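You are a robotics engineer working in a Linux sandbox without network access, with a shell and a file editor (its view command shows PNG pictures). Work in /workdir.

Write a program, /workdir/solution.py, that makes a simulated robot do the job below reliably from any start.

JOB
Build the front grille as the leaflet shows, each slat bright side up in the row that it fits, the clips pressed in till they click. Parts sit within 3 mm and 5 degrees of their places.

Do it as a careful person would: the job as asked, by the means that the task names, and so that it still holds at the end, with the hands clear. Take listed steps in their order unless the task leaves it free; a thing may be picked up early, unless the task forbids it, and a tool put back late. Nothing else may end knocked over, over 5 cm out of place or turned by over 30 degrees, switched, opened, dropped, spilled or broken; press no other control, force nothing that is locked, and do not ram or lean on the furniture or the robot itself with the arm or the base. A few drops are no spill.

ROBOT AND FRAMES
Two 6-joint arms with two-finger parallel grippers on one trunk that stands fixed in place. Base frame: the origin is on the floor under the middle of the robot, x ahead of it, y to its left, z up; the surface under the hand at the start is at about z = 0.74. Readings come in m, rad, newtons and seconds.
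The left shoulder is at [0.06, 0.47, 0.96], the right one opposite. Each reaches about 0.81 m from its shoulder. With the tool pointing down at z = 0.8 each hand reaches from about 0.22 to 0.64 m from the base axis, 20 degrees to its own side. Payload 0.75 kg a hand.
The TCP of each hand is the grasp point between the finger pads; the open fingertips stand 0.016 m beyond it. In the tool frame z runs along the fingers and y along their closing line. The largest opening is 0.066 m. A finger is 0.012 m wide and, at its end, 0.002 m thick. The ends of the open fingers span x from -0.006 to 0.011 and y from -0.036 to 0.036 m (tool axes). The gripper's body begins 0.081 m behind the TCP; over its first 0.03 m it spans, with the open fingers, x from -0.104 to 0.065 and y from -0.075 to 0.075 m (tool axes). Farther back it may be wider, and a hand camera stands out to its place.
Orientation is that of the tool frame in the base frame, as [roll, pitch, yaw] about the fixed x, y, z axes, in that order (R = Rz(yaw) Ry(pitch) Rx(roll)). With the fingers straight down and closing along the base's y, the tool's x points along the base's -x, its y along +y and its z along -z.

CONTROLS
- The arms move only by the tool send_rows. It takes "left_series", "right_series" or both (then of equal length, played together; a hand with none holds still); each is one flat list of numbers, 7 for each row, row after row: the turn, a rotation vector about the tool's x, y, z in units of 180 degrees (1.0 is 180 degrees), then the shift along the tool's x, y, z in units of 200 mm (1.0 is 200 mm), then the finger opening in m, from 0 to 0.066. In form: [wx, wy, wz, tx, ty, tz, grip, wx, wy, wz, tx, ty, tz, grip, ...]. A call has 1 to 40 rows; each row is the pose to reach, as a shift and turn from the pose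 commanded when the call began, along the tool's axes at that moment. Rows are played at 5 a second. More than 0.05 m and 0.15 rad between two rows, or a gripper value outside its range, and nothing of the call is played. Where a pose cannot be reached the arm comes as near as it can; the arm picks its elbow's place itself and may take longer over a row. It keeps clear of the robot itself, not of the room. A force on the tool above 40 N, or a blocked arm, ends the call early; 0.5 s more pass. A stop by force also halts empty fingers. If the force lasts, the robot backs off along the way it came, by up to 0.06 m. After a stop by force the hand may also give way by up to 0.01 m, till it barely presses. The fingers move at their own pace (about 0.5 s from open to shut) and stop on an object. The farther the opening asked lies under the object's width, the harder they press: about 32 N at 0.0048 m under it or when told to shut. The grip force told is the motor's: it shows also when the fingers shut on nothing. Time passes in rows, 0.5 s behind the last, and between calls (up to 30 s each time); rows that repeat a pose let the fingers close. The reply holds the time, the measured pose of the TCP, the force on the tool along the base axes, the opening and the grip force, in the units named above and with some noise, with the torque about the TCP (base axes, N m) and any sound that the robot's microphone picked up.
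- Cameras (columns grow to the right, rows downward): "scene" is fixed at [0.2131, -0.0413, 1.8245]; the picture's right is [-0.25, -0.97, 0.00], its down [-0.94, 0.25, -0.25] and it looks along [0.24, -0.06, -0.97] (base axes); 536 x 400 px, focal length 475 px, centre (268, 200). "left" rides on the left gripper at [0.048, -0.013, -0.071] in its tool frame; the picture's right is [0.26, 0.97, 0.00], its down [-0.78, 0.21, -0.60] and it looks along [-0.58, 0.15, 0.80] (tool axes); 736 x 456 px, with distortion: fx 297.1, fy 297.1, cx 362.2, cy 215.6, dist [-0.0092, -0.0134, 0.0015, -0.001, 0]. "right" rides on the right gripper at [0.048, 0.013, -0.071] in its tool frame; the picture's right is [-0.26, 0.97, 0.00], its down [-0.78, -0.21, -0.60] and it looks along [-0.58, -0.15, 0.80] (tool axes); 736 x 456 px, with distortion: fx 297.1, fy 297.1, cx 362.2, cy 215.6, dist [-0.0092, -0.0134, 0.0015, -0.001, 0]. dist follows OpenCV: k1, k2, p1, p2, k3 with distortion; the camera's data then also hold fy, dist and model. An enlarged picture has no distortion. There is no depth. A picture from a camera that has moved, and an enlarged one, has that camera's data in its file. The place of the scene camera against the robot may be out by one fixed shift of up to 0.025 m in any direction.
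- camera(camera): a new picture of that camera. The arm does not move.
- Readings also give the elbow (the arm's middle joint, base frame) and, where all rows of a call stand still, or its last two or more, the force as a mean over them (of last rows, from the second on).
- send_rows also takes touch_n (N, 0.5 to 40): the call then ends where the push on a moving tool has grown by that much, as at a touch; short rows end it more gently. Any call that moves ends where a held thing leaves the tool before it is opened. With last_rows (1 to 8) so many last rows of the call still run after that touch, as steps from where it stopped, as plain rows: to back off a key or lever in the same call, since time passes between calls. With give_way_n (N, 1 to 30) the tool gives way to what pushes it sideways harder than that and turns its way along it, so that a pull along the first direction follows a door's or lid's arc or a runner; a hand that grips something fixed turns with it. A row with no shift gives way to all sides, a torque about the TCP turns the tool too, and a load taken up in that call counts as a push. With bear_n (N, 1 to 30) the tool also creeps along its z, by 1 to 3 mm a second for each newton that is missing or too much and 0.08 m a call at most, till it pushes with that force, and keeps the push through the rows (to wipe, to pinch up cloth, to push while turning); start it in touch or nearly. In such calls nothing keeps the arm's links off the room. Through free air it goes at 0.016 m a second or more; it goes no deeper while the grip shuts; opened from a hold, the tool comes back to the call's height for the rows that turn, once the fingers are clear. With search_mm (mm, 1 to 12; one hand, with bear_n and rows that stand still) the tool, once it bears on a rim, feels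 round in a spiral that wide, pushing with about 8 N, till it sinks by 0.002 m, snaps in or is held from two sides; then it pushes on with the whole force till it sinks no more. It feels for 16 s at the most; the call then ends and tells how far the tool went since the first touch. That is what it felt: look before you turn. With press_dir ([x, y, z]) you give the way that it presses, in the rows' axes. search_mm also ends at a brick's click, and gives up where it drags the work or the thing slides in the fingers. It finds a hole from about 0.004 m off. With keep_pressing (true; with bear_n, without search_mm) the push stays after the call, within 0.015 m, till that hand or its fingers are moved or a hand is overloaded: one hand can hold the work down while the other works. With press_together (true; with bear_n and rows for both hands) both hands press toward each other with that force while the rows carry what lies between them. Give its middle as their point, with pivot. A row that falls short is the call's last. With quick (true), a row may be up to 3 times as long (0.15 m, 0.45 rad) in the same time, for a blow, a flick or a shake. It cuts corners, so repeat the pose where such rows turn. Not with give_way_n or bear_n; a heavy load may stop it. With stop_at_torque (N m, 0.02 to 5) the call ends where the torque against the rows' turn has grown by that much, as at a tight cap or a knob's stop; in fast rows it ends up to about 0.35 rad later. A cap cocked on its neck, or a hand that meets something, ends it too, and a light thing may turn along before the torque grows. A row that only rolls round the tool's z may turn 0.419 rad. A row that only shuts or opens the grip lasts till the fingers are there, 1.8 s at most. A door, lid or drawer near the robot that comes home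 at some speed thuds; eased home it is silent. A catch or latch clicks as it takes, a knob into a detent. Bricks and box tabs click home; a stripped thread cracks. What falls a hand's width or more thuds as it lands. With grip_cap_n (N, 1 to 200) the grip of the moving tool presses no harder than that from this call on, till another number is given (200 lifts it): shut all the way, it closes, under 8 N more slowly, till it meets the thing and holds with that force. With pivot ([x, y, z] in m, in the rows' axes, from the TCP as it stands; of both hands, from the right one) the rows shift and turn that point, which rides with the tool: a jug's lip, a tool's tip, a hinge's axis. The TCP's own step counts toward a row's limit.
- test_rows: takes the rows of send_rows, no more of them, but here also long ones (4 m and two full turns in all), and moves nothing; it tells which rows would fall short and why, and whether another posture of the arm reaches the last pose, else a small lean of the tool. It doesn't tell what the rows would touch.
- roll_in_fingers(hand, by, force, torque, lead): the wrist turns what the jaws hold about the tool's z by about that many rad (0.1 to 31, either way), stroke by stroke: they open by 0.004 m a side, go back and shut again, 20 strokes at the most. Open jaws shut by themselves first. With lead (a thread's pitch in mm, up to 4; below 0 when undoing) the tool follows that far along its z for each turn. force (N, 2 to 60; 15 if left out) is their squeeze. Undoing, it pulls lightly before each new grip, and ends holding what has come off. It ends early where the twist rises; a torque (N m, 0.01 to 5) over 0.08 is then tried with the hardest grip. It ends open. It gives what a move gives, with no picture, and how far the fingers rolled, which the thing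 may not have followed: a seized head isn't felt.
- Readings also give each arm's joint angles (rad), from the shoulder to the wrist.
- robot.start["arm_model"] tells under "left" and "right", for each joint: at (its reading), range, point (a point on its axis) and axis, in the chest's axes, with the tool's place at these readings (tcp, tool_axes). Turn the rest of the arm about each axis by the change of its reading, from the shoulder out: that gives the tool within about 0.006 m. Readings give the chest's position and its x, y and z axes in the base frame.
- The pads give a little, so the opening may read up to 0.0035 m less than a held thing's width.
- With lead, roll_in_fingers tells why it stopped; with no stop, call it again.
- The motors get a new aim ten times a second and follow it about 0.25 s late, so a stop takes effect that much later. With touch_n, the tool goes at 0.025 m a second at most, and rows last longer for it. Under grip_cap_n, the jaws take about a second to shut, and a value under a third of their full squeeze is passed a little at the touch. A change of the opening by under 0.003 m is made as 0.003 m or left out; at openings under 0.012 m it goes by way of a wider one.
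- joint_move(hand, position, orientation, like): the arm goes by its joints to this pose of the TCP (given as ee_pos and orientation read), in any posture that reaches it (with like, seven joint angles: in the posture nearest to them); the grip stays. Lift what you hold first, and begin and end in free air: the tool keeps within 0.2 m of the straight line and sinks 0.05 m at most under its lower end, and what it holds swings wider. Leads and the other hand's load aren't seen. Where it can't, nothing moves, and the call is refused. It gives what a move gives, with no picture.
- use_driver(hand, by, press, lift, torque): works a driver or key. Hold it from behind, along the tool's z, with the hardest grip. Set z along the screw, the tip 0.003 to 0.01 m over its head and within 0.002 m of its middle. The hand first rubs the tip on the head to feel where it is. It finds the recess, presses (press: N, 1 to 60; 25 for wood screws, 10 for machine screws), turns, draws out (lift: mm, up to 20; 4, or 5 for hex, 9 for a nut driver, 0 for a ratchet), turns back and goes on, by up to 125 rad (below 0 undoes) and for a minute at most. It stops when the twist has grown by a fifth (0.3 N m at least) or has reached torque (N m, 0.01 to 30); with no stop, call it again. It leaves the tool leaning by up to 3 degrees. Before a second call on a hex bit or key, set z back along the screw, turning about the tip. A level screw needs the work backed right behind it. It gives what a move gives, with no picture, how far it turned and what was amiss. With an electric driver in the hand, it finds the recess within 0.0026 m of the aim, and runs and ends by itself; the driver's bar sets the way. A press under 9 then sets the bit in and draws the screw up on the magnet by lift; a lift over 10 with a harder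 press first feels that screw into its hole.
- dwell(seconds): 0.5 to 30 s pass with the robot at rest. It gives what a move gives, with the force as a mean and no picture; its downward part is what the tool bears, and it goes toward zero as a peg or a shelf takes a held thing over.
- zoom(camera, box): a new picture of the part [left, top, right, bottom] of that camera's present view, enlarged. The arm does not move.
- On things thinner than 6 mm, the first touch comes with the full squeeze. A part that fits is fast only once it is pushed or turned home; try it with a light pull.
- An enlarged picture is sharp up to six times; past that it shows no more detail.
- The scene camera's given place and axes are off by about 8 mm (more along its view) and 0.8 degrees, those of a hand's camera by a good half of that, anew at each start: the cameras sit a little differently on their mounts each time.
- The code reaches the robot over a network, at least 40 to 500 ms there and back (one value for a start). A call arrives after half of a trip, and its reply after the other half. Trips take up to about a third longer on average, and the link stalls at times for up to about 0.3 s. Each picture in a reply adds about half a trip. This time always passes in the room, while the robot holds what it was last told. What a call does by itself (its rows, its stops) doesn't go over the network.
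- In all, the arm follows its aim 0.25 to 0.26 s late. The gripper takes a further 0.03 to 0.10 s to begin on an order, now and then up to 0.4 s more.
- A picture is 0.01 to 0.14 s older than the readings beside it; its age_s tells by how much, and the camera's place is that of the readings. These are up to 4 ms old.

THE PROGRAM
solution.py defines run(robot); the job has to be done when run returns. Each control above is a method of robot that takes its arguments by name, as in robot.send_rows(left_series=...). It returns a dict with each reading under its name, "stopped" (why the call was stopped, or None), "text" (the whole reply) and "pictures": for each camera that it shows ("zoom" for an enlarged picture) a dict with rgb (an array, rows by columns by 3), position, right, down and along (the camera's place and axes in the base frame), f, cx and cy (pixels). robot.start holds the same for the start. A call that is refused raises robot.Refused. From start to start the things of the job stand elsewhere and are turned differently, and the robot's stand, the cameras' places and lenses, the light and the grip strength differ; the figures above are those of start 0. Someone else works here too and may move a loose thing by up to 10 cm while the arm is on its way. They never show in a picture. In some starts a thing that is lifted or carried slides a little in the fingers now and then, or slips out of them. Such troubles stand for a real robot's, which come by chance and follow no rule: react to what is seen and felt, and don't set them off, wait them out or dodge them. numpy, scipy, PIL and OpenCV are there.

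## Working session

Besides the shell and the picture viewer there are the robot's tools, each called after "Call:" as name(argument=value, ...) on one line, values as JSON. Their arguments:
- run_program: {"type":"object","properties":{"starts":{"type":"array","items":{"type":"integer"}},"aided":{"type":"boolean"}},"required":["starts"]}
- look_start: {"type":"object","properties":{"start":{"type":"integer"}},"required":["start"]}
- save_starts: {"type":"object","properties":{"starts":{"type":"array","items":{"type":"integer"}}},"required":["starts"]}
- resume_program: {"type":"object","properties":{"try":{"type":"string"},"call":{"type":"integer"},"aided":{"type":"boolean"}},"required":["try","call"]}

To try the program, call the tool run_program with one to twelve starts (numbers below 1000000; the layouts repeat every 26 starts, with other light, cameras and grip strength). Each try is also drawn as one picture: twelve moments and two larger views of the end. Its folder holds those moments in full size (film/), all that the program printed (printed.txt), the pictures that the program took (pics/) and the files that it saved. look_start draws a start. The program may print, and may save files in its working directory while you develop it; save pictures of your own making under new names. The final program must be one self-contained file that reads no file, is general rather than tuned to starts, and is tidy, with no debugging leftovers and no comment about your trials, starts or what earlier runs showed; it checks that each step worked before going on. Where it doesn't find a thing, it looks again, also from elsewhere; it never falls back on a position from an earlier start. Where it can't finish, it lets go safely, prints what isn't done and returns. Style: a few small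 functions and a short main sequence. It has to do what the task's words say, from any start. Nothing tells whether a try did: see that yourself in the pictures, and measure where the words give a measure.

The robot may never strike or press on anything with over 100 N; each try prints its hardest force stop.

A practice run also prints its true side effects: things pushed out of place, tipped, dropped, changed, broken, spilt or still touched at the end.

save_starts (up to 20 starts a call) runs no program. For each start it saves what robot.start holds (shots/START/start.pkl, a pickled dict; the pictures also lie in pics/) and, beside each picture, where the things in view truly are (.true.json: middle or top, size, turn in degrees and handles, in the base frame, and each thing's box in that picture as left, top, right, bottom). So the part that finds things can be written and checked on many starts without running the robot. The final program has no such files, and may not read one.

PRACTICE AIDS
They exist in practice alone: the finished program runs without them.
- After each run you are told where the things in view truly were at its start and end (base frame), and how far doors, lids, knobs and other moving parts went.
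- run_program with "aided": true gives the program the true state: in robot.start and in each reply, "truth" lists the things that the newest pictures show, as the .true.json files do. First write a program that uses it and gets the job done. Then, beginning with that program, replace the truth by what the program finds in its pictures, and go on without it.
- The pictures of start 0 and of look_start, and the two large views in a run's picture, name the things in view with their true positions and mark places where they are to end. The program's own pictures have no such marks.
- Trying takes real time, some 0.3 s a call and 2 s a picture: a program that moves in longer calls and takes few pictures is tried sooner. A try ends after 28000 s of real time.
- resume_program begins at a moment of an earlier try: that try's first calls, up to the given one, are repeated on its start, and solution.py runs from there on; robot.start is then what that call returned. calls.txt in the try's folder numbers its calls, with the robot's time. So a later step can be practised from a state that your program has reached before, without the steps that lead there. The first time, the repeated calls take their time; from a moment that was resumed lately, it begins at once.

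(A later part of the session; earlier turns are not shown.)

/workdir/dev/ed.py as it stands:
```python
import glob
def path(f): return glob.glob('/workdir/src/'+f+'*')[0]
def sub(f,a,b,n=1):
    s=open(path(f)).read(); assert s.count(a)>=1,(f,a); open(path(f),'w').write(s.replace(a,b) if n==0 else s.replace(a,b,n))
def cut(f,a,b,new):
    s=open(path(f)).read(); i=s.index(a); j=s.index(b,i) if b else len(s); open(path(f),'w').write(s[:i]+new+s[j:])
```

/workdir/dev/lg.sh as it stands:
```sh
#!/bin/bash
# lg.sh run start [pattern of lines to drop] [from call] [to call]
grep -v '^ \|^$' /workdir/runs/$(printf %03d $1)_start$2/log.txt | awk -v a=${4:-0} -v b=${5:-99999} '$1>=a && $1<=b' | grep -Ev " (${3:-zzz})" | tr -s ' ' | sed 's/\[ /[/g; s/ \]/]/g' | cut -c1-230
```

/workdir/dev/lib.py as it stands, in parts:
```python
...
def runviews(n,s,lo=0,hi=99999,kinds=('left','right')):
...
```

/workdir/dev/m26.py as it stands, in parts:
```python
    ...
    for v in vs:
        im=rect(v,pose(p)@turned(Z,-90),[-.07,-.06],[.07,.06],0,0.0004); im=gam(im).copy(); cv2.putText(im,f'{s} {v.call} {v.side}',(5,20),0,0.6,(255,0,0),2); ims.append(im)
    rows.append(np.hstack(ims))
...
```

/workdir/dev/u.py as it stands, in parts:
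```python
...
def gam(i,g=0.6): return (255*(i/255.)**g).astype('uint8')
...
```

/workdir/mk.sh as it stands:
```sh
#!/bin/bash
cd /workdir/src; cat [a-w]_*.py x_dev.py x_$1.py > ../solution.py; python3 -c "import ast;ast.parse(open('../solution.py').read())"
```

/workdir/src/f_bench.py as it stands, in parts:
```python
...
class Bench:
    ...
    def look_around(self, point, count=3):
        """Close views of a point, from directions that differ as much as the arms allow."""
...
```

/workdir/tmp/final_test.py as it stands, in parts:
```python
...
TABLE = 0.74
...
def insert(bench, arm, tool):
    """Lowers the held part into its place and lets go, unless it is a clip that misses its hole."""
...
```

```bash
cd /workdir && dev/lg.sh 70 1080 'zzz' 710 1530 | cut -c1-170 | awk 'NR<=150'; cat dev/m14.py
```

```text
710 ===== clip 4 0
717 surround 0.79 [0.3 -0.2 -0.5 1.4 -6.6 -1.7]
717 SEATED [-0. 0.2 -1. -1.2]
722 hint 0.93 [0.7 -0.6 2.1]
722 things [0.89 0.52 0.71]
722 around l [-0.43 0.25 0.87] 2.6 0.76; l [-0.58 0.33 0.74] 3.8 0.64; l [-0.43 0.25 0.87] 2.6 0.76;
733 clip 0.64 0.23 [822.4 297.6 -0.7] [-0.35 0.69 0.63]
733 clip 0.62 0.32 [802. 313.6 26.1] [-0.35 0.6 0.72]
733 hardness []
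733 around r [-0.25 0.15 0.96] 1.2 0.94; r [-0. -0.29 0.96] 1.2 0.96; r [-0.58 -0.33 0.74] 2.5 1.14;
743 clip 0.88 0.62 [619.8 -127.8 14.1] [-0.23 -0.95 0.21]
743 hardness [18.9]
743 shifts 12.7 [0. -180.] 16.9 None 17.0 [0. -100.] 19.6 [0. 100.] [18.9]
751 settle [1.8 -1.2 1.7 -0.9 -2.4 -0.2]
752 miss [0.8 -2. 0.9] 1.4
753 pinched 15.7
756 dragged 15.7 [-1.8 -0.6 -0.5]
766 surround 0.79 [0.1 -0.1 -0.6 3.7 -6.6 -0.]
766 SEATED [-0.5 0.6 -0.9 -1.7]
770 head [0.93]
770 ===== clip 4 1
777 surround 0.78 [-0.3 -0.1 -0.7 3. -6.2 -0.7]
777 SEATED [-0.6 0.3 -1. -1.7]
782 hint 0.92 [0.9 -0.4 2.8]
782 things [0.88 0.55 0.71]
782 around r [0. 0.29 0.96] 1.2 0.90; r [0.15 -0.25 0.96] 1.2 0.95; r [-0.43 -0.25 0.87] 1.9 1.55;
791 clip 0.88 0.6 [622.2 -306.5 13.7] [-0.24 -0.94 0.24]
791 hardness [16.1]
791 around l [-0.43 0.25 0.87] 2.6 0.76; l [-0.58 0.33 0.74] 3.8 0.64; l [-0.43 0.25 0.87] 2.6 0.76;
803 clip 0.64 0.21 [816.3 308. 9.1] [0.22 -0.95 0.2]
803 hardness [16.1]
803 plan 47.2 r [2.7 0. 2.] 42 c43.9 0.029; r [2.7 0. 2.] 42 c3.3 0.026;
812 settle [1.1 0.7 0.8 -4.1 2.7 5.2]
813 miss [-1.2 -1.9 -5.7] 4.5
817 settle [0.7 -0.3 -0.5 -0. -1.2 -0.]
818 miss [-2.3 -0.2 -5.8] 3.9
822 settle [0.2 0.1 0.2 3.9 4.3 -1.]
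823 miss [-2. -1.8 -5.5] 4.1
827 settle [-0.7 1.6 -0.5 -1.1 -4.1 11.2]
828 miss [0.8 1.4 -0.8] 1.8
829 grip 5 0.0 13.2 1824.5
830 grip 200 0.0 12.5 1825.6
830 closed right 0.0 17.0 [4.1 4.7 -0.6 2.9 1.4 -5.8]
832 TROUBLE the fingers did not get hold of the part 
840 surround 0.77 [0. 0.2 -0.9 3.6 -3.7 -0.3]
840 SEATED [-1.1 0. -0.9 -1.8]
844 head [0.95]
844 ===== clip 4 2
851 surround 0.77 [-0.1 -0.2 -0.6 1.6 -4.4 1.]
851 SEATED [-0.4 0. -0.9 -1.2]
856 hint 0.92 [1. -0.3 2.1]
856 things [0.87 0.58 0.71]
856 around r [-0.15 0.25 0.96] 1.2 1.01; r [-0. -0.29 0.96] 1.2 1.20; r [-0.67 0. 0.74] 2.5 1.33;
865 hardness []
865 around l [-0.43 0.25 0.87] 2.6 0.76; l [-0.58 0.33 0.74] 3.8 0.64; l [-0.43 0.25 0.87] 2.6 0.76;
877 clip 0.65 0.21 [816.9 312.4 5.4] [0.22 -0.97 0.08]
877 clip 0.61 0.22 [800.3 313.7 26.5] [0. 0. 1.]
877 hardness []
884 blot 0.8 [138.2 1.]
893 fallen -0.0 [425.3 -187. 51.7] [-0.98 0.13 -0.12]
893 blot 0.72 [144.8 28.]
902 fallen 0.11 [442. -225.5 9.6] [-0.88 0.36 -0.33]
902 blot 0.66 [-145.2 25.]
912 fallen 0.09 [379.7 114.4 9.7] [-0.92 -0.33 -0.21]
927 around l [0.25 0.15 0.96] 1.2 1.07; l [-0.15 -0.25 0.96] 1.2 1.34; l [-0.25 0.43 0.87] 1.9 1.97;
937 hardness []
940 around l [-0.5 0. 0.87] 2.0 0.88; l [-0.58 0.33 0.74] 3.2 0.75; l [-0.43 0.25 0.87] 2.6 0.76;
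949 clip 0.63 0.21 [816.1 304.1 8.4] [-0.24 0.72 0.65]
949 hardness []
953 around l [0.29 0. 0.96] 1.2 1.26; l [-0.25 -0.15 0.96] 1.2 1.70; l [0. 0.5 0.87] 1.9 2.16;
963 clip 0.7 0.27 [414.9 129.8 23.9] [-0.45 -0.16 0.88]
963 clip 0.63 0.3 [392.6 117. 1.6] [-0.88 -0.47 0.11]
963 hardness []
966 around l [-0.43 0.25 0.87] 2.9 0.69; l [-0.5 0. 0.87] 3.6 0.56; l [-0.58 0.33 0.74] 3.0 0.80;
976 hardness []
976 around l [0.29 0. 0.96] 1.2 1.24; l [-0.25 -0.15 0.96] 1.2 1.82; l [-0.25 0.43 0.87] 1.9 2.06;
985 hardness []
993 around l [0.29 0. 0.96] 1.2 1.35; l [-0.25 -0.15 0.96] 1.2 1.97; l [-0.25 0.43 0.87] 1.9 2.07;
1002 hardness []
1010 TROUBLE no clip is to be seen 
1019 surround 0.79 [0. 0.3 -0.8 3.2 -3.5 0.9]
1019 SEATED [-0.9 0.1 -0.7 -1.5]
1023 head [0.95]
1023 ===== clip 4 3
1030 surround 0.78 [0.2 0.1 -0.5 2.4 -6. -2.]
1030 SEATED [-0.2 0.5 -0.8 -1.3]
1035 hint 0.92 [0.8 -0.7 3.1]
1035 things [0.87 0.54 0.71]
1035 around r [-0.15 0.25 0.96] 1.2 1.01; r [-0. -0.29 0.96] 1.2 1.20; r [-0.67 0. 0.74] 2.5 1.33;
1044 hardness []
1044 around l [-0.43 0.25 0.87] 2.6 0.76; l [-0.58 0.33 0.74] 3.8 0.64; l [-0.43 0.25 0.87] 2.6 0.76;
1056 clip 0.66 0.23 [816.8 302.4 7.2] [-0.36 0.49 0.79]
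1056 clip 0.61 0.23 [805.5 310.5 20.3] [0. 0. 1.]
1056 hardness []
1063 blot 0.83 [138.2 1.]
1072 fallen 0.11 [410.9 -221.9 8.8] [0.91 0.13 -0.4]
1072 blot 0.76 [144.8 28.]
1081 fallen 0.11 [434.5 -225.5 11.8] [0.98 0.1 -0.17]
1081 blot 0.66 [-145.5 26.]
1091 fallen 0.06 [368.1 112.7 13.7] [0.87 0.49 0.11]
1110 around l [-0.5 0. 0.87] 1.9 0.89; l [-0.58 0.33 0.74] 3.2 0.76; l [-0.43 0.25 0.87] 2.5 0.77;
1119 clip 0.63 0.2 [820.1 306.4 1.4] [0.13 -0.98 0.18]
1119 hardness []
1123 around l [0.29 0. 0.96] 1.2 1.27; l [-0.25 -0.15 0.96] 1.2 1.70; l [0. 0.5 0.87] 1.9 2.17;
1133 clip 0.66 0.23 [409.3 121.8 -13.8] [-0.87 -0.28 0.4]
1133 clip 0.63 0.26 [393.5 122.6 9.8] [-0.93 -0.32 0.18]
1133 hardness []
1136 around l [0.29 0. 0.96] 1.2 1.23; l [-0.25 -0.15 0.96] 1.2 1.81; l [-0.25 0.43 0.87] 1.9 2.06;
1145 hardness []
1161 TROUBLE no clip is to be seen 
1170 surround 0.79 [-0. -0.3 -0.7 4.7 -4.1 1.2]
1170 SEATED [-1.1 0.5 -0.6 -1.8]
1174 head [0.94]
1174 ===== clip 4 4
1181 surround 0.79 [0.4 -0.1 -0.8 6.1 -3.8 0.3]
1181 SEATED [-1.5 0.6 -0.4 -2.1]
1186 hint 0.92 [0.5 -0.3 1.6]
1186 things [0.87 0.56 0.71]
1186 around l [-0.43 0.25 0.87] 2.6 0.76; l [-0.58 0.33 0.74] 3.8 0.64; l [-0.43 0.25 0.87] 2.6 0.76;
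1197 clip 0.65 0.21 [817.7 302.4 5.8] [-0.34 0.64 0.69]
1197 clip 0.61 0.27 [802.8 312.1 24.5] [-0.35 0.54 0.76]
1197 clip 0.61 0.19 [819.6 322. 2.] [0.34 0.93 -0.12]
1197 hardness []
1197 around r [-0.15 0.25 0.96] 1.2 1.01; r [-0. -0.29 0.96] 1.2 1.20; r [-0.67 0. 0.74] 2.5 1.33;
1207 hardness []
1213 blot 0.76 [138.2 1.]
1223 fallen -0.05 [416.9 -193.1 40.6] [0.97 0.06 0.23]
1223 blot 0.73 [144.8 28.]
1232 fallen 0.12 [438.9 -225.1 9.4] [0.95 0.12 -0.28]
1232 blot 0.73 [-139.4 2.]
1242 fallen 0.09 [343.9 104.4 33.1] [0.91 0.21 -0.36]
1257 around l [0.29 0. 0.96] 1.2 0.91; l [-0.25 -0.15 0.96] 1.2 1.28; l [0. 0.5 0.87] 1.9 1.57;
1267 hardness []
1267 around l [0.25 0.15 0.96] 1.2 1.06; l [-0.15 -0.25 0.96] 1.2 1.33; l [-0.25 0.43 0.87] 1.9 1.97;
1276 hardness []
1283 around l [0.29 0. 0.96] 1.2 1.26; l [-0.25 -0.15 0.96] 1.2 1.70; l [0. 0.5 0.87] 1.9 2.16;
1293 clip 0.71 0.29 [411.3 128.4 13.4] [0.5 -0.11 -0.86]
1293 clip 0.66 0.31 [381.1 120.7 16.5] [-0.02 -0.29 -0.96]
1293 hardness []
1296 around l [0.29 0. 0.96] 1.2 1.24; l [-0.25 -0.15 0.96] 1.2 1.82; l [-0.25 0.43 0.87] 1.9 2.06;
1305 hardness []
1305 around l [-0.5 0. 0.87] 1.9 0.89; l [-0.58 0.33 0.74] 3.1 0.77; l [-0.43 0.25 0.87] 2.5 0.77;
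1314 clip 0.64 0.21 [818.7 301.9 4.1] [-0.23 0.84 0.49]
1314 clip 0.61 0.29 [811.4 321.1 6.5] [-0.08 -1. 0.01]
1314 hardness []
1318 around r [0. 0.29 0.96] 1.2 0.95; r [0.15 -0.25 0.96] 1.2 1.01; r [-0.5 0. 0.87] 1.9 1.35;
1327 clip 0.9 0.57 [647.8 -296.2 13.3] [-0.09 -0.97 0.23]
1327 hardness [15.1]
1327 plan 46.1 r [2.7 0. 2.] 42 c42.8 0.024; r [2.7 0. 2.] 42 c3.3 0.026;
1335 settle [-0.1 0.6 -1.4 -1.1 -0. -3.6]
from lib import *
ims=[]
for n,s,c in eval(sys.argv[1]):
    v=runviews(n,s,c,c,('left','right','scene'))[0][0]; im=cv2.resize(gam(v.rgb),(533,330)); cv2.putText(im,f'{n} {s} {c}',(5,20),0,0.6,(255,0,0),2); ims.append(im)
while len(ims)%3: ims.append(ims[0]*0)
cv2.imwrite('/workdir/tmp/m.png',np.vstack([np.hstack(ims[i:i+3]) for i in range(0,len(ims),3)])[...,::-1])
```

```bash
cd /workdir/dev && python3 - <<'E'
from lib import *
vs,o=runviews(70,1080,856,866,('left','right'))
vs2,_=runviews(70,1080,1318,1328,('left','right'))
ims=[]
for v in vs+vs2:
    im=cv2.resize(gam(v.rgb),(533,330)); cv2.putText(im,f'{v.call}',(5,20),0,0.6,(255,0,0),2); ims.append(im)
    print(v.call,v.T[:3,3].round(3))
while len(ims)%3: ims.append(ims[0]*0)
cv2.imwrite('/workdir/tmp/m.png',np.vstack([np.hstack(ims[i:i+3]) for i in range(0,len(ims),3)])[...,::-1])
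E
```

```text
859 [ 0.618 -0.232  0.915]
862 [ 0.644 -0.327  0.916]
865 [ 0.531 -0.278  0.879]
1318 [ 0.477 -0.476  1.069]
1321 [ 0.64  -0.253  0.916]
1324 [ 0.664 -0.348  0.917]
1327 [ 0.554 -0.304  0.902]
```

View /workdir/tmp/m.png

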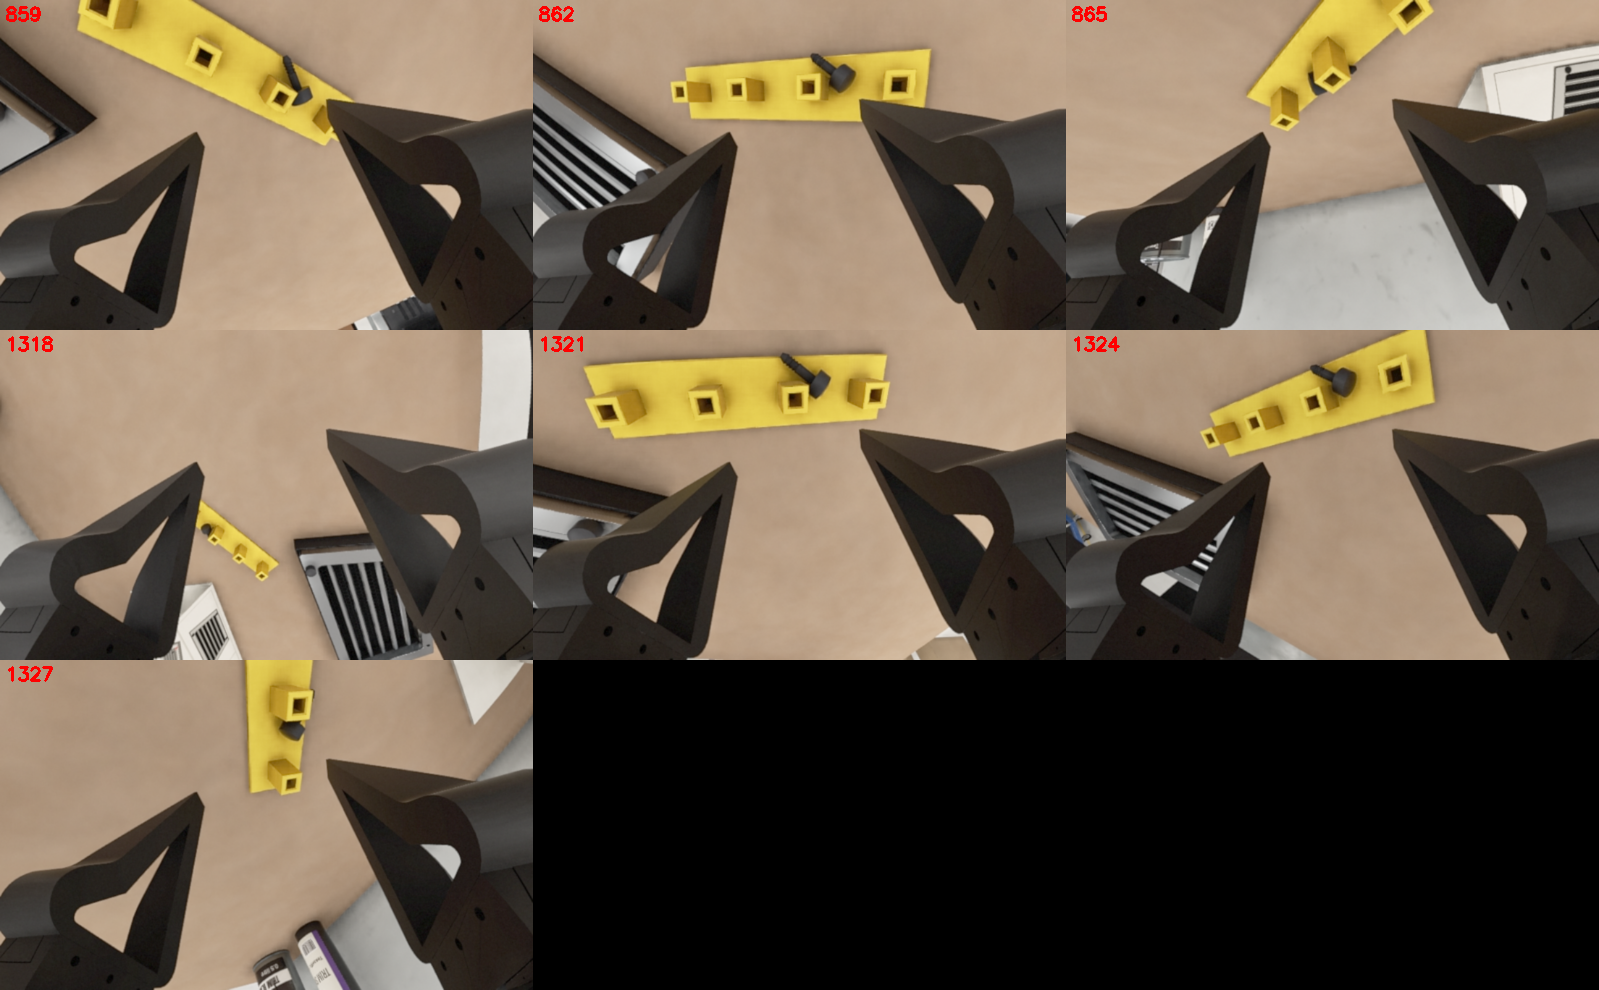

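```bash
cd /workdir && python3 - <<'E'
import sys; sys.path.insert(0,'dev')
from ed import sub
sub('f','def look_around(self, point, count=3):','def look_around(self, point, count=3, chance=lambda: 0):')
sub('f','''                options.append((arm, q, eye[:3, 2], tilt / 20 + gaze / 40 + 5 * max(0, 0.9 - q[2]) + 400 * hidden))
''','''                strain = tilt / 20 + gaze / 40 + 5 * max(0, 0.9 - q[2])
                options.append((arm, q, eye[:3, 2], strain + 400 * hidden + chance() / 4))
''')
sub('i','views = bench.look_around(np.r_[place[:2], TABLE + 0.015])','views = bench.look_around(np.r_[place[:2], TABLE + 0.015], chance=chance)')
E
grep -n "look_around" src/[a-w]*.py; ./mk.sh full; cat src/x_full.py
```

```text
src/f_bench.py:111:    def look_around(self, point, count=3, chance=lambda: 0):
src/i_job.py:174:        views = bench.look_around(np.r_[place[:2], TABLE + 0.015], chance=chance)
src/i_job.py:260:    bench.measure_stand(bench.look_around(bench.things["stand"][1][:3, 3] + 0.02 * Z, 2))
_run = run
def run(robot):
    robot = Tap(robot)
    try: _run(robot)
    except Exception:
        import traceback; t = traceback.format_exc(); LOG(t); print(t[-250:])
    finally:
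        OUT['log'] = robot.log; pickle.dump(OUT, open('out.pkl', 'wb'))
```

Call:
run_program(starts=[1084,3025,49,3009,3059,3020,145,1101,1102,1106,1108,1110])

```text
start 1084: the program ran to its end; ended at 2200 s after 1081 calls; force stops 0; side effects: none; picture: runs/077_start1084/film.png
truly, at the start (base frame, m): grille frame middle [0.398, 0.045, 0.755], turned -88.0 degrees; shortest grille slat middle [0.433, 0.332, 0.76], turned 7.0 degrees; short grille slat middle [0.418, 0.451, 0.76], turned 7.0 degrees; medium grille slat middle [0.531, 0.276, 0.745], turned -175.0 degrees; long grille slat middle [0.428, 0.372, 0.76], turned 7.0 degrees; longest grille slat middle [0.423, 0.411, 0.76], turned 7.0 degrees; grille surround middle [0.479, -0.412, 0.747], turned -10.0 degrees; push clip middle [0.572, 0.075, 0.752], turned -23.0 degrees; push clip middle [0.573, 0.038, 0.766], turned -78.0 degrees; push clip middle [0.585, 0.004, 0.752], turned -153.0 degrees; push clip middle [0.595, -0.07, 0.766], turned -78.0 degrees; slat rest middle [0.428, 0.372, 0.746], turned 7.0 degrees; clip stand middle [0.578, 0.011, 0.757], turned -78.0 degrees
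truly, at the end (base frame, m): grille frame middle [0.398, 0.048, 0.755], turned -88.0 degrees; shortest grille slat middle [0.344, 0.047, 0.756], turned -88.0 degrees; short grille slat middle [0.372, 0.047, 0.756], turned -88.0 degrees; medium grille slat middle [0.398, 0.047, 0.756], turned -88.0 degrees; long grille slat middle [0.425, 0.049, 0.756], turned -88.0 degrees; longest grille slat middle [0.452, 0.05, 0.756], turned -88.0 degrees; grille surround middle [0.398, 0.048, 0.772], turned -88.0 degrees; push clip middle [0.479, 0.202, 0.771], turned 175.0 degrees; push clip middle [0.488, -0.101, 0.771], turned -76.0 degrees

start 3025: the program ran to its end; ended at 1509 s after 797 calls; force stops 0; side effects: none; picture: runs/077_start3025/film.png
truly, at the start (base frame, m): grille frame middle [0.367, 0.008, 0.755], turned -91.0 degrees; shortest grille slat middle [0.456, 0.327, 0.76], turned 9.0 degrees; short grille slat middle [0.436, 0.465, 0.756], turned -178.0 degrees; medium grille slat middle [0.463, 0.288, 0.76], turned 9.0 degrees; long grille slat middle [0.449, 0.367, 0.76], turned 9.0 degrees; longest grille slat middle [0.443, 0.406, 0.76], turned 9.0 degrees; grille surround middle [0.463, -0.355, 0.747], turned 175.0 degrees; push clip middle [0.541, 0.1, 0.747], turned -32.0 degrees; push clip middle [0.552, -0.015, 0.766], turned -96.0 degrees; push clip middle [0.546, -0.069, 0.766], turned -96.0 degrees; push clip middle [0.541, -0.124, 0.766], turned -96.0 degrees; slat rest middle [0.449, 0.367, 0.746], turned 9.0 degrees; clip stand middle [0.549, -0.042, 0.757], turned -96.0 degrees
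truly, at the end (base frame, m): grille frame middle [0.368, 0.007, 0.755], turned -91.0 degrees; shortest grille slat middle [0.314, 0.009, 0.756], turned -91.0 degrees; short grille slat middle [0.34, 0.008, 0.756], turned 89.0 degrees; medium grille slat middle [0.368, 0.008, 0.756], turned -91.0 degrees; long grille slat middle [0.395, 0.007, 0.756], turned -91.0 degrees; longest grille slat middle [0.422, 0.007, 0.756], turned -91.0 degrees; grille surround middle [0.368, 0.008, 0.772], turned -91.0 degrees; push clip middle [0.455, 0.158, 0.771], turned 139.0 degrees; push clip middle [0.284, 0.123, 0.771], turned -36.0 degrees; push clip middle [0.451, -0.145, 0.771], turned -111.0 degrees; push clip middle [0.281, -0.106, 0.771], turned -45.0 degrees

start 49: the program ran to its end; ended at 2276 s after 1166 calls; force stops 0; side effects: none; picture: runs/077_start49/film.png
truly, at the start (base frame, m): grille frame middle [0.399, -0.071, 0.755], turned -94.0 degrees; shortest grille slat middle [0.505, 0.248, 0.76], turned 21.0 degrees; short grille slat middle [0.518, 0.434, 0.748], turned -180.0 degrees; medium grille slat middle [0.519, 0.211, 0.76], turned 21.0 degrees; long grille slat middle [0.553, 0.308, 0.76], turned -158.0 degrees; longest grille slat middle [0.476, 0.323, 0.76], turned 21.0 degrees; grille surround middle [0.538, -0.495, 0.747], turned 15.0 degrees; push clip middle [0.63, -0.12, 0.749], turned -135.0 degrees; push clip middle [0.621, -0.192, 0.747], turned -122.0 degrees; clip stand middle [0.599, -0.018, 0.757], turned -70.0 degrees
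truly, at the end (base frame, m): grille frame middle [0.4, -0.074, 0.755], turned -93.0 degrees; shortest grille slat middle [0.346, -0.07, 0.756], turned -93.0 degrees; short grille slat middle [0.373, -0.072, 0.756], turned 87.0 degrees; medium grille slat middle [0.4, -0.074, 0.756], turned -93.0 degrees; long grille slat middle [0.427, -0.075, 0.756], turned 87.0 degrees; longest grille slat middle [0.453, -0.076, 0.756], turned 87.0 degrees; grille surround middle [0.4, -0.074, 0.772], turned -93.0 degrees; push clip middle [0.322, 0.045, 0.771], turned 144.0 degrees; push clip middle [0.475, -0.23, 0.771], turned 116.0 degrees; push clip middle [0.494, 0.073, 0.771], turned 76.0 degrees

start 3009: the program ran to its end; ended at 3502 s after 1551 calls; force stops 0; side effects: none; picture: runs/077_start3009/film.png
truly, at the start (base frame, m): grille frame middle [0.395, -0.036, 0.755], turned -88.0 degrees; shortest grille slat middle [0.416, 0.271, 0.76], turned -4.0 degrees; short grille slat middle [0.425, 0.391, 0.76], turned -4.0 degrees; medium grille slat middle [0.413, 0.231, 0.76], turned -4.0 degrees; long grille slat middle [0.419, 0.311, 0.76], turned -4.0 degrees; longest grille slat middle [0.422, 0.351, 0.76], turned -4.0 degrees; grille surround middle [0.454, -0.472, 0.747], turned -135.0 degrees; push clip middle [0.579, 0.095, 0.752], turned 100.0 degrees; push clip middle [0.589, 0.031, 0.766], turned -69.0 degrees; push clip middle [0.609, -0.02, 0.766], turned -69.0 degrees; push clip middle [0.629, -0.071, 0.766], turned -69.0 degrees; slat rest middle [0.419, 0.311, 0.746], turned -4.0 degrees; clip stand middle [0.599, 0.006, 0.757], turned -69.0 degrees
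truly, at the end (base frame, m): grille frame middle [0.397, -0.04, 0.755], turned -87.0 degrees; shortest grille slat middle [0.343, -0.042, 0.756], turned -88.0 degrees; short grille slat middle [0.37, -0.041, 0.756], turned -87.0 degrees; medium grille slat middle [0.396, -0.04, 0.756], turned -87.0 degrees; long grille slat middle [0.423, -0.039, 0.756], turned 93.0 degrees; longest grille slat middle [0.45, -0.038, 0.756], turned 93.0 degrees; grille surround middle [0.397, -0.04, 0.772], turned -87.0 degrees; push clip middle [0.488, -0.188, 0.771], turned -164.0 degrees; push clip middle [0.475, 0.115, 0.771], turned -76.0 degrees; push clip middle [0.317, -0.158, 0.771], turned 131.0 degrees; push clip middle [0.306, 0.07, 0.771], turned -41.0 degrees
Setback: the stand came up with the clip
Setback: the stand came up with the clip
Setback: no clip is to be seen
Setback: no clip is to be seen

start 3059: the program ran to its end; ended at 2543 s after 1024 calls; force stops 0; side effects: none; picture: runs/077_start3059/film.png
truly, at the start (base frame, m): grille frame middle [0.454, -0.096, 0.755], turned -92.0 degrees; shortest grille slat middle [0.428, 0.221, 0.76], turned -14.0 degrees; short grille slat middle [0.484, 0.388, 0.745], turned -1.0 degrees; medium grille slat middle [0.418, 0.182, 0.76], turned -14.0 degrees; long grille slat middle [0.437, 0.26, 0.76], turned -14.0 degrees; longest grille slat middle [0.447, 0.299, 0.76], turned -14.0 degrees; grille surround middle [0.468, -0.546, 0.747], turned 101.0 degrees; push clip middle [0.644, 0.076, 0.747], turned 3.0 degrees; push clip middle [0.62, -0.098, 0.766], turned -96.0 degrees; push clip middle [0.615, -0.153, 0.766], turned -96.0 degrees; push clip middle [0.612, -0.236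, 0.749], turned -9.0 degrees; slat rest middle [0.437, 0.26, 0.746], turned -14.0 degrees; clip stand middle [0.617, -0.126, 0.757], turned -96.0 degrees
truly, at the end (base frame, m): grille frame middle [0.457, -0.095, 0.755], turned -92.0 degrees; shortest grille slat middle [0.403, -0.092, 0.756], turned 88.0 degrees; short grille slat middle [0.431, -0.094, 0.756], turned -92.0 degrees; medium grille slat middle [0.457, -0.094, 0.756], turned -92.0 degrees; long grille slat middle [0.484, -0.096, 0.756], turned 88.0 degrees; longest grille slat middle [0.511, -0.097, 0.756], turned 88.0 degrees; grille surround middle [0.457, -0.095, 0.772], turned -92.0 degrees; push clip middle [0.547, 0.055, 0.771], turned 124.0 degrees; push clip middle [0.376, 0.022, 0.771], turned -59.0 degrees; push clip middle [0.369, -0.206, 0.771], turned -38.0 degrees; push clip middle [0.538, -0.249, 0.771], turned -176.0 degrees
Setback: the right arm was stopped: stopped in row 20 (right hand): the held thing left the tool; the commanded pose is now the measured one

start 3020: the program ran to its end; ended at 2079 s after 979 calls; force stops 0; side effects: none; picture: runs/077_start3020/film.png
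truly, at the start (base frame, m): grille frame middle [0.392, -0.134, 0.755], turned -89.0 degrees; shortest grille slat middle [0.443, 0.145, 0.76], turned -4.0 degrees; short grille slat middle [0.527, 0.285, 0.748], turned 160.0 degrees; medium grille slat middle [0.44, 0.105, 0.76], turned -4.0 degrees; long grille slat middle [0.446, 0.185, 0.76], turned -4.0 degrees; longest grille slat middle [0.449, 0.225, 0.76], turned -4.0 degrees; grille surround middle [0.517, -0.565, 0.747], turned -147.0 degrees; push clip middle [0.622, 0.029, 0.747], turned 145.0 degrees; push clip middle [0.583, -0.112, 0.752], turned 171.0 degrees; push clip middle [0.569, -0.145, 0.766], turned -108.0 degrees; push clip middle [0.592, -0.261, 0.747], turned 133.0 degrees; slat rest middle [0.446, 0.185, 0.746], turned -4.0 degrees; clip stand middle [0.577, -0.119, 0.757], turned -108.0 degrees
truly, at the end (base frame, m): grille frame middle [0.393, -0.135, 0.755], turned -89.0 degrees; shortest grille slat middle [0.339, -0.137, 0.756], turned -88.0 degrees; short grille slat middle [0.365, -0.137, 0.756], turned 91.0 degrees; medium grille slat middle [0.392, -0.135, 0.756], turned -88.0 degrees; long grille slat middle [0.42, -0.135, 0.756], turned -88.0 degrees; longest grille slat middle [0.446, -0.134, 0.756], turned 91.0 degrees; grille surround middle [0.393, -0.136, 0.772], turned -89.0 degrees; push clip middle [0.311, -0.252, 0.771], turned -37.0 degrees; push clip middle [0.474, 0.018, 0.771], turned -45.0 degrees; push clip middle [0.481, -0.285, 0.771], turned -122.0 degrees; push clip middle [0.305, -0.023, 0.771], turned -53.0 degrees

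start 145: the program ran to its end; ended at 1642 s after 802 calls; force stops 0; side effects: none; picture: runs/077_start145/film.png
truly, at the start (base frame, m): grille frame middle [0.398, 0.036, 0.755], turned -96.0 degrees; shortest grille slat middle [0.504, 0.347, 0.76], turned -8.0 degrees; short grille slat middle [0.555, 0.499, 0.755], turned 7.0 degrees; medium grille slat middle [0.499, 0.307, 0.76], turned -8.0 degrees; long grille slat middle [0.51, 0.387, 0.76], turned -8.0 degrees; longest grille slat middle [0.515, 0.426, 0.76], turned -8.0 degrees; grille surround middle [0.492, -0.413, 0.747], turned -47.0 degrees; push clip middle [0.587, 0.217, 0.747], turned 15.0 degrees; push clip middle [0.589, 0.096, 0.766], turned -95.0 degrees; push clip middle [0.558, -0.036, 0.749], turned 9.0 degrees; clip stand middle [0.587, 0.069, 0.757], turned -95.0 degrees; slat rest middle [0.51, 0.387, 0.746], turned -8.0 degrees
truly, at the end (base frame, m): grille frame middle [0.399, 0.035, 0.755], turned -96.0 degrees; shortest grille slat middle [0.346, 0.041, 0.756], turned -96.0 degrees; short grille slat middle [0.372, 0.038, 0.756], turned -96.0 degrees; medium grille slat middle [0.399, 0.035, 0.756], turned -96.0 degrees; long grille slat middle [0.426, 0.032, 0.756], turned -96.0 degrees; longest grille slat middle [0.453, 0.029, 0.756], turned -96.0 degrees; grille surround middle [0.4, 0.034, 0.772], turned -96.0 degrees; push clip middle [0.328, 0.158, 0.771], turned 100.0 degrees; push clip middle [0.302, -0.07, 0.771], turned -115.0 degrees

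start 1101: the program ran to its end; ended at 1380 s after 722 calls; force stops 0; side effects: none; picture: runs/077_start1101/film.png
truly, at the start (base frame, m): grille frame middle [0.367, 0.008, 0.755], turned -91.0 degrees; shortest grille slat middle [0.456, 0.327, 0.76], turned 9.0 degrees; short grille slat middle [0.436, 0.465, 0.756], turned -178.0 degrees; medium grille slat middle [0.462, 0.288, 0.76], turned 9.0 degrees; long grille slat middle [0.449, 0.367, 0.76], turned 9.0 degrees; longest grille slat middle [0.443, 0.406, 0.76], turned 9.0 degrees; grille surround middle [0.463, -0.355, 0.747], turned 175.0 degrees; push clip middle [0.541, 0.1, 0.747], turned -32.0 degrees; push clip middle [0.552, -0.014, 0.766], turned -96.0 degrees; push clip middle [0.546, -0.069, 0.766], turned -96.0 degrees; push clip middle [0.541, -0.124, 0.766], turned -96.0 degrees; slat rest middle [0.449, 0.367, 0.746], turned 9.0 degrees; clip stand middle [0.549, -0.042, 0.757], turned -96.0 degrees
truly, at the end (base frame, m): grille frame middle [0.369, 0.005, 0.755], turned -91.0 degrees; shortest grille slat middle [0.315, 0.006, 0.756], turned -91.0 degrees; short grille slat middle [0.342, 0.007, 0.756], turned 89.0 degrees; medium grille slat middle [0.369, 0.006, 0.756], turned -91.0 degrees; long grille slat middle [0.396, 0.005, 0.756], turned -91.0 degrees; longest grille slat middle [0.423, 0.005, 0.756], turned -91.0 degrees; grille surround middle [0.369, 0.005, 0.772], turned -91.0 degrees; push clip middle [0.457, 0.155, 0.771], turned 140.0 degrees; push clip middle [0.451, -0.148, 0.771], turned -94.0 degrees; push clip middle [0.287, 0.122, 0.771], turned -51.0 degrees; push clip middle [0.282, -0.107, 0.771], turned -79.0 degrees

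start 1102: the program ran to its end; ended at 1827 s after 903 calls; force stops 0; side effects: none; picture: runs/077_start1102/film.png
truly, at the start (base frame, m): grille frame middle [0.385, 0.045, 0.755], turned -81.0 degrees; shortest grille slat middle [0.477, 0.347, 0.76], turned -6.0 degrees; short grille slat middle [0.43, 0.524, 0.748], turned 2.0 degrees; medium grille slat middle [0.473, 0.308, 0.76], turned -6.0 degrees; long grille slat middle [0.481, 0.387, 0.76], turned -6.0 degrees; longest grille slat middle [0.485, 0.427, 0.76], turned -6.0 degrees; grille surround middle [0.476, -0.414, 0.747], turned 11.0 degrees; push clip middle [0.599, 0.155, 0.747], turned 83.0 degrees; push clip middle [0.603, 0.054, 0.752], turned -177.0 degrees; push clip middle [0.613, -0.018, 0.766], turned -86.0 degrees; push clip middle [0.617, -0.073, 0.766], turned -86.0 degrees; clip stand middle [0.611, 0.009, 0.757], turned -86.0 degrees; slat rest middle [0.481, 0.387, 0.746], turned -6.0 degrees
truly, at the end (base frame, m): grille frame middle [0.384, 0.049, 0.755], turned -81.0 degrees; shortest grille slat middle [0.331, 0.04, 0.756], turned -81.0 degrees; short grille slat middle [0.358, 0.045, 0.756], turned -81.0 degrees; medium grille slat middle [0.384, 0.049, 0.756], turned -81.0 degrees; long grille slat middle [0.411, 0.053, 0.756], turned -81.0 degrees; longest grille slat middle [0.438, 0.057, 0.756], turned -81.0 degrees; grille surround middle [0.384, 0.049, 0.772], turned -81.0 degrees; push clip middle [0.318, -0.078, 0.771], turned -8.0 degrees; push clip middle [0.444, 0.212, 0.771], turned -146.0 degrees; push clip middle [0.282, 0.148, 0.771], turned -35.0 degrees; push clip middle [0.492, -0.088, 0.771], turned -78.0 degrees

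start 1106: the program ran to its end; ended at 3210 s after 1344 calls; force stops 0; side effects: none; picture: runs/077_start1106/film.png
truly, at the start (base frame, m): grille frame middle [0.401, -0.049, 0.755], turned -85.0 degrees; shortest grille slat middle [0.461, 0.257, 0.76], turned 1.0 degrees; short grille slat middle [0.484, 0.445, 0.748], turned -19.0 degrees; medium grille slat middle [0.476, 0.215, 0.76], turned -176.0 degrees; long grille slat middle [0.46, 0.297, 0.76], turned 1.0 degrees; longest grille slat middle [0.536, 0.328, 0.76], turned 179.0 degrees; grille surround middle [0.381, -0.495, 0.747], turned 74.0 degrees; push clip middle [0.592, 0.118, 0.747], turned 68.0 degrees; push clip middle [0.583, -0.041, 0.752], turned -175.0 degrees; push clip middle [0.638, -0.118, 0.752], turned 93.0 degrees; push clip middle [0.646, -0.165, 0.766], turned -66.0 degrees; slat rest middle [0.46, 0.297, 0.746], turned 1.0 degrees; clip stand middle [0.612, -0.09, 0.757], turned -66.0 degrees
truly, at the end (base frame, m): grille frame middle [0.402, -0.052, 0.755], turned -85.0 degrees; shortest grille slat middle [0.348, -0.056, 0.756], turned -85.0 degrees; short grille slat middle [0.375, -0.054, 0.756], turned -85.0 degrees; medium grille slat middle [0.402, -0.051, 0.756], turned -85.0 degrees; long grille slat middle [0.429, -0.049, 0.756], turned 95.0 degrees; longest grille slat middle [0.456, -0.047, 0.756], turned 95.0 degrees; grille surround middle [0.402, -0.052, 0.772], turned -85.0 degrees; push clip middle [0.328, -0.174, 0.771], turned -71.0 degrees; push clip middle [0.307, 0.054, 0.771], turned 9.0 degrees; push clip middle [0.685, -0.081, 0.747], turned 66.0 degrees; push clip middle [0.501, -0.195, 0.771], turned -78.0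 degrees
Setback: the stand came up with the clip
Setback: the stand came up with the clip
Setback: the stand came up with the clip
Setback: the stand came up with the clip
Setback: the stand came up with the clip
Setback: the part lies where no hand can take it
Setback: the part lies where no hand can take it
Setback: the part lies where no hand can take it
Setback: the part lies where no hand can take it
Setback: the part lies where no hand can take it
Setback: the part lies where no hand can take it
Setback: the part lies where no hand can take it
Setback: the part lies where no hand can take it
Setback: the part lies where no hand can take it
Setback: the part lies where no hand can take it
Not done: clip 4

start 1108: the program ran to its end; ended at 2104 s after 990 calls; force stops 0; side effects: none; picture: runs/077_start1108/film.png
truly, at the start (base frame, m): grille frame middle [0.448, -0.169, 0.755], turned -92.0 degrees; shortest grille slat middle [0.437, 0.117, 0.76], turned -2.0 degrees; short grille slat middle [0.481, 0.297, 0.748], turned 7.0 degrees; medium grille slat middle [0.436, 0.077, 0.76], turned -2.0 degrees; long grille slat middle [0.439, 0.157, 0.76], turned -2.0 degrees; longest grille slat middle [0.44, 0.197, 0.76], turned -2.0 degrees; grille surround middle [0.498, -0.497, 0.747], turned 178.0 degrees; push clip middle [0.609, -0.032, 0.747], turned -141.0 degrees; push clip middle [0.633, -0.188, 0.752], turned -177.0 degrees; push clip middle [0.616, -0.265, 0.766], turned -103.0 degrees; push clip middle [0.604, -0.319, 0.766], turned -103.0 degrees; slat rest middle [0.439, 0.157, 0.746], turned -2.0 degrees; clip stand middle [0.623, -0.238, 0.757], turned -103.0 degrees
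truly, at the end (base frame, m): grille frame middle [0.446, -0.171, 0.755], turned -92.0 degrees; shortest grille slat middle [0.392, -0.17, 0.756], turned -92.0 degrees; short grille slat middle [0.419, -0.171, 0.756], turned 88.0 degrees; medium grille slat middle [0.447, -0.17, 0.756], turned -92.0 degrees; long grille slat middle [0.473, -0.171, 0.756], turned -92.0 degrees; longest grille slat middle [0.5, -0.173, 0.756], turned 88.0 degrees; grille surround middle [0.446, -0.171, 0.772], turned -92.0 degrees; push clip middle [0.536, -0.022, 0.771], turned -73.0 degrees; push clip middle [0.358, -0.283, 0.771], turned -123.0 degrees; push clip middle [0.527, -0.325, 0.771], turned -106.0 degrees; push clip middle [0.365, -0.054, 0.771], turned -60.0 degrees
Setback: the clip is askew in the fingers

start 1110: the program ran to its end; ended at 2047 s after 885 calls; force stops 0; side effects: none; picture: runs/077_start1110/film.png
truly, at the start (base frame, m): grille frame middle [0.398, 0.045, 0.755], turned -88.0 degrees; shortest grille slat middle [0.433, 0.332, 0.76], turned 7.0 degrees; short grille slat middle [0.418, 0.451, 0.76], turned 7.0 degrees; medium grille slat middle [0.531, 0.276, 0.745], turned -175.0 degrees; long grille slat middle [0.428, 0.372, 0.76], turned 7.0 degrees; longest grille slat middle [0.423, 0.411, 0.76], turned 7.0 degrees; grille surround middle [0.479, -0.412, 0.747], turned -10.0 degrees; push clip middle [0.572, 0.075, 0.752], turned -23.0 degrees; push clip middle [0.573, 0.038, 0.766], turned -78.0 degrees; push clip middle [0.585, 0.004, 0.752], turned -153.0 degrees; push clip middle [0.595, -0.07, 0.766], turned -78.0 degrees; slat rest middle [0.428, 0.372, 0.746], turned 7.0 degrees
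truly, at the end (base frame, m): grille frame middle [0.399, 0.046, 0.755], turned -88.0 degrees; shortest grille slat middle [0.346, 0.045, 0.756], turned -89.0 degrees; short grille slat middle [0.373, 0.046, 0.756], turned -88.0 degrees; medium grille slat middle [0.4, 0.046, 0.756], turned -88.0 degrees; long grille slat middle [0.426, 0.048, 0.756], turned -88.0 degrees; longest grille slat middle [0.454, 0.048, 0.756], turned -88.0 degrees; grille surround middle [0.399, 0.046, 0.772], turned -88.0 degrees; push clip middle [0.48, 0.2, 0.771], turned 147.0 degrees; push clip middle [0.318, -0.07, 0.771], turned -91.0 degrees; push clip middle [0.311, 0.158, 0.771], turned 86.0 degrees; push clip middle [0.489, -0.103, 0.771], turned -75.0 degrees
```

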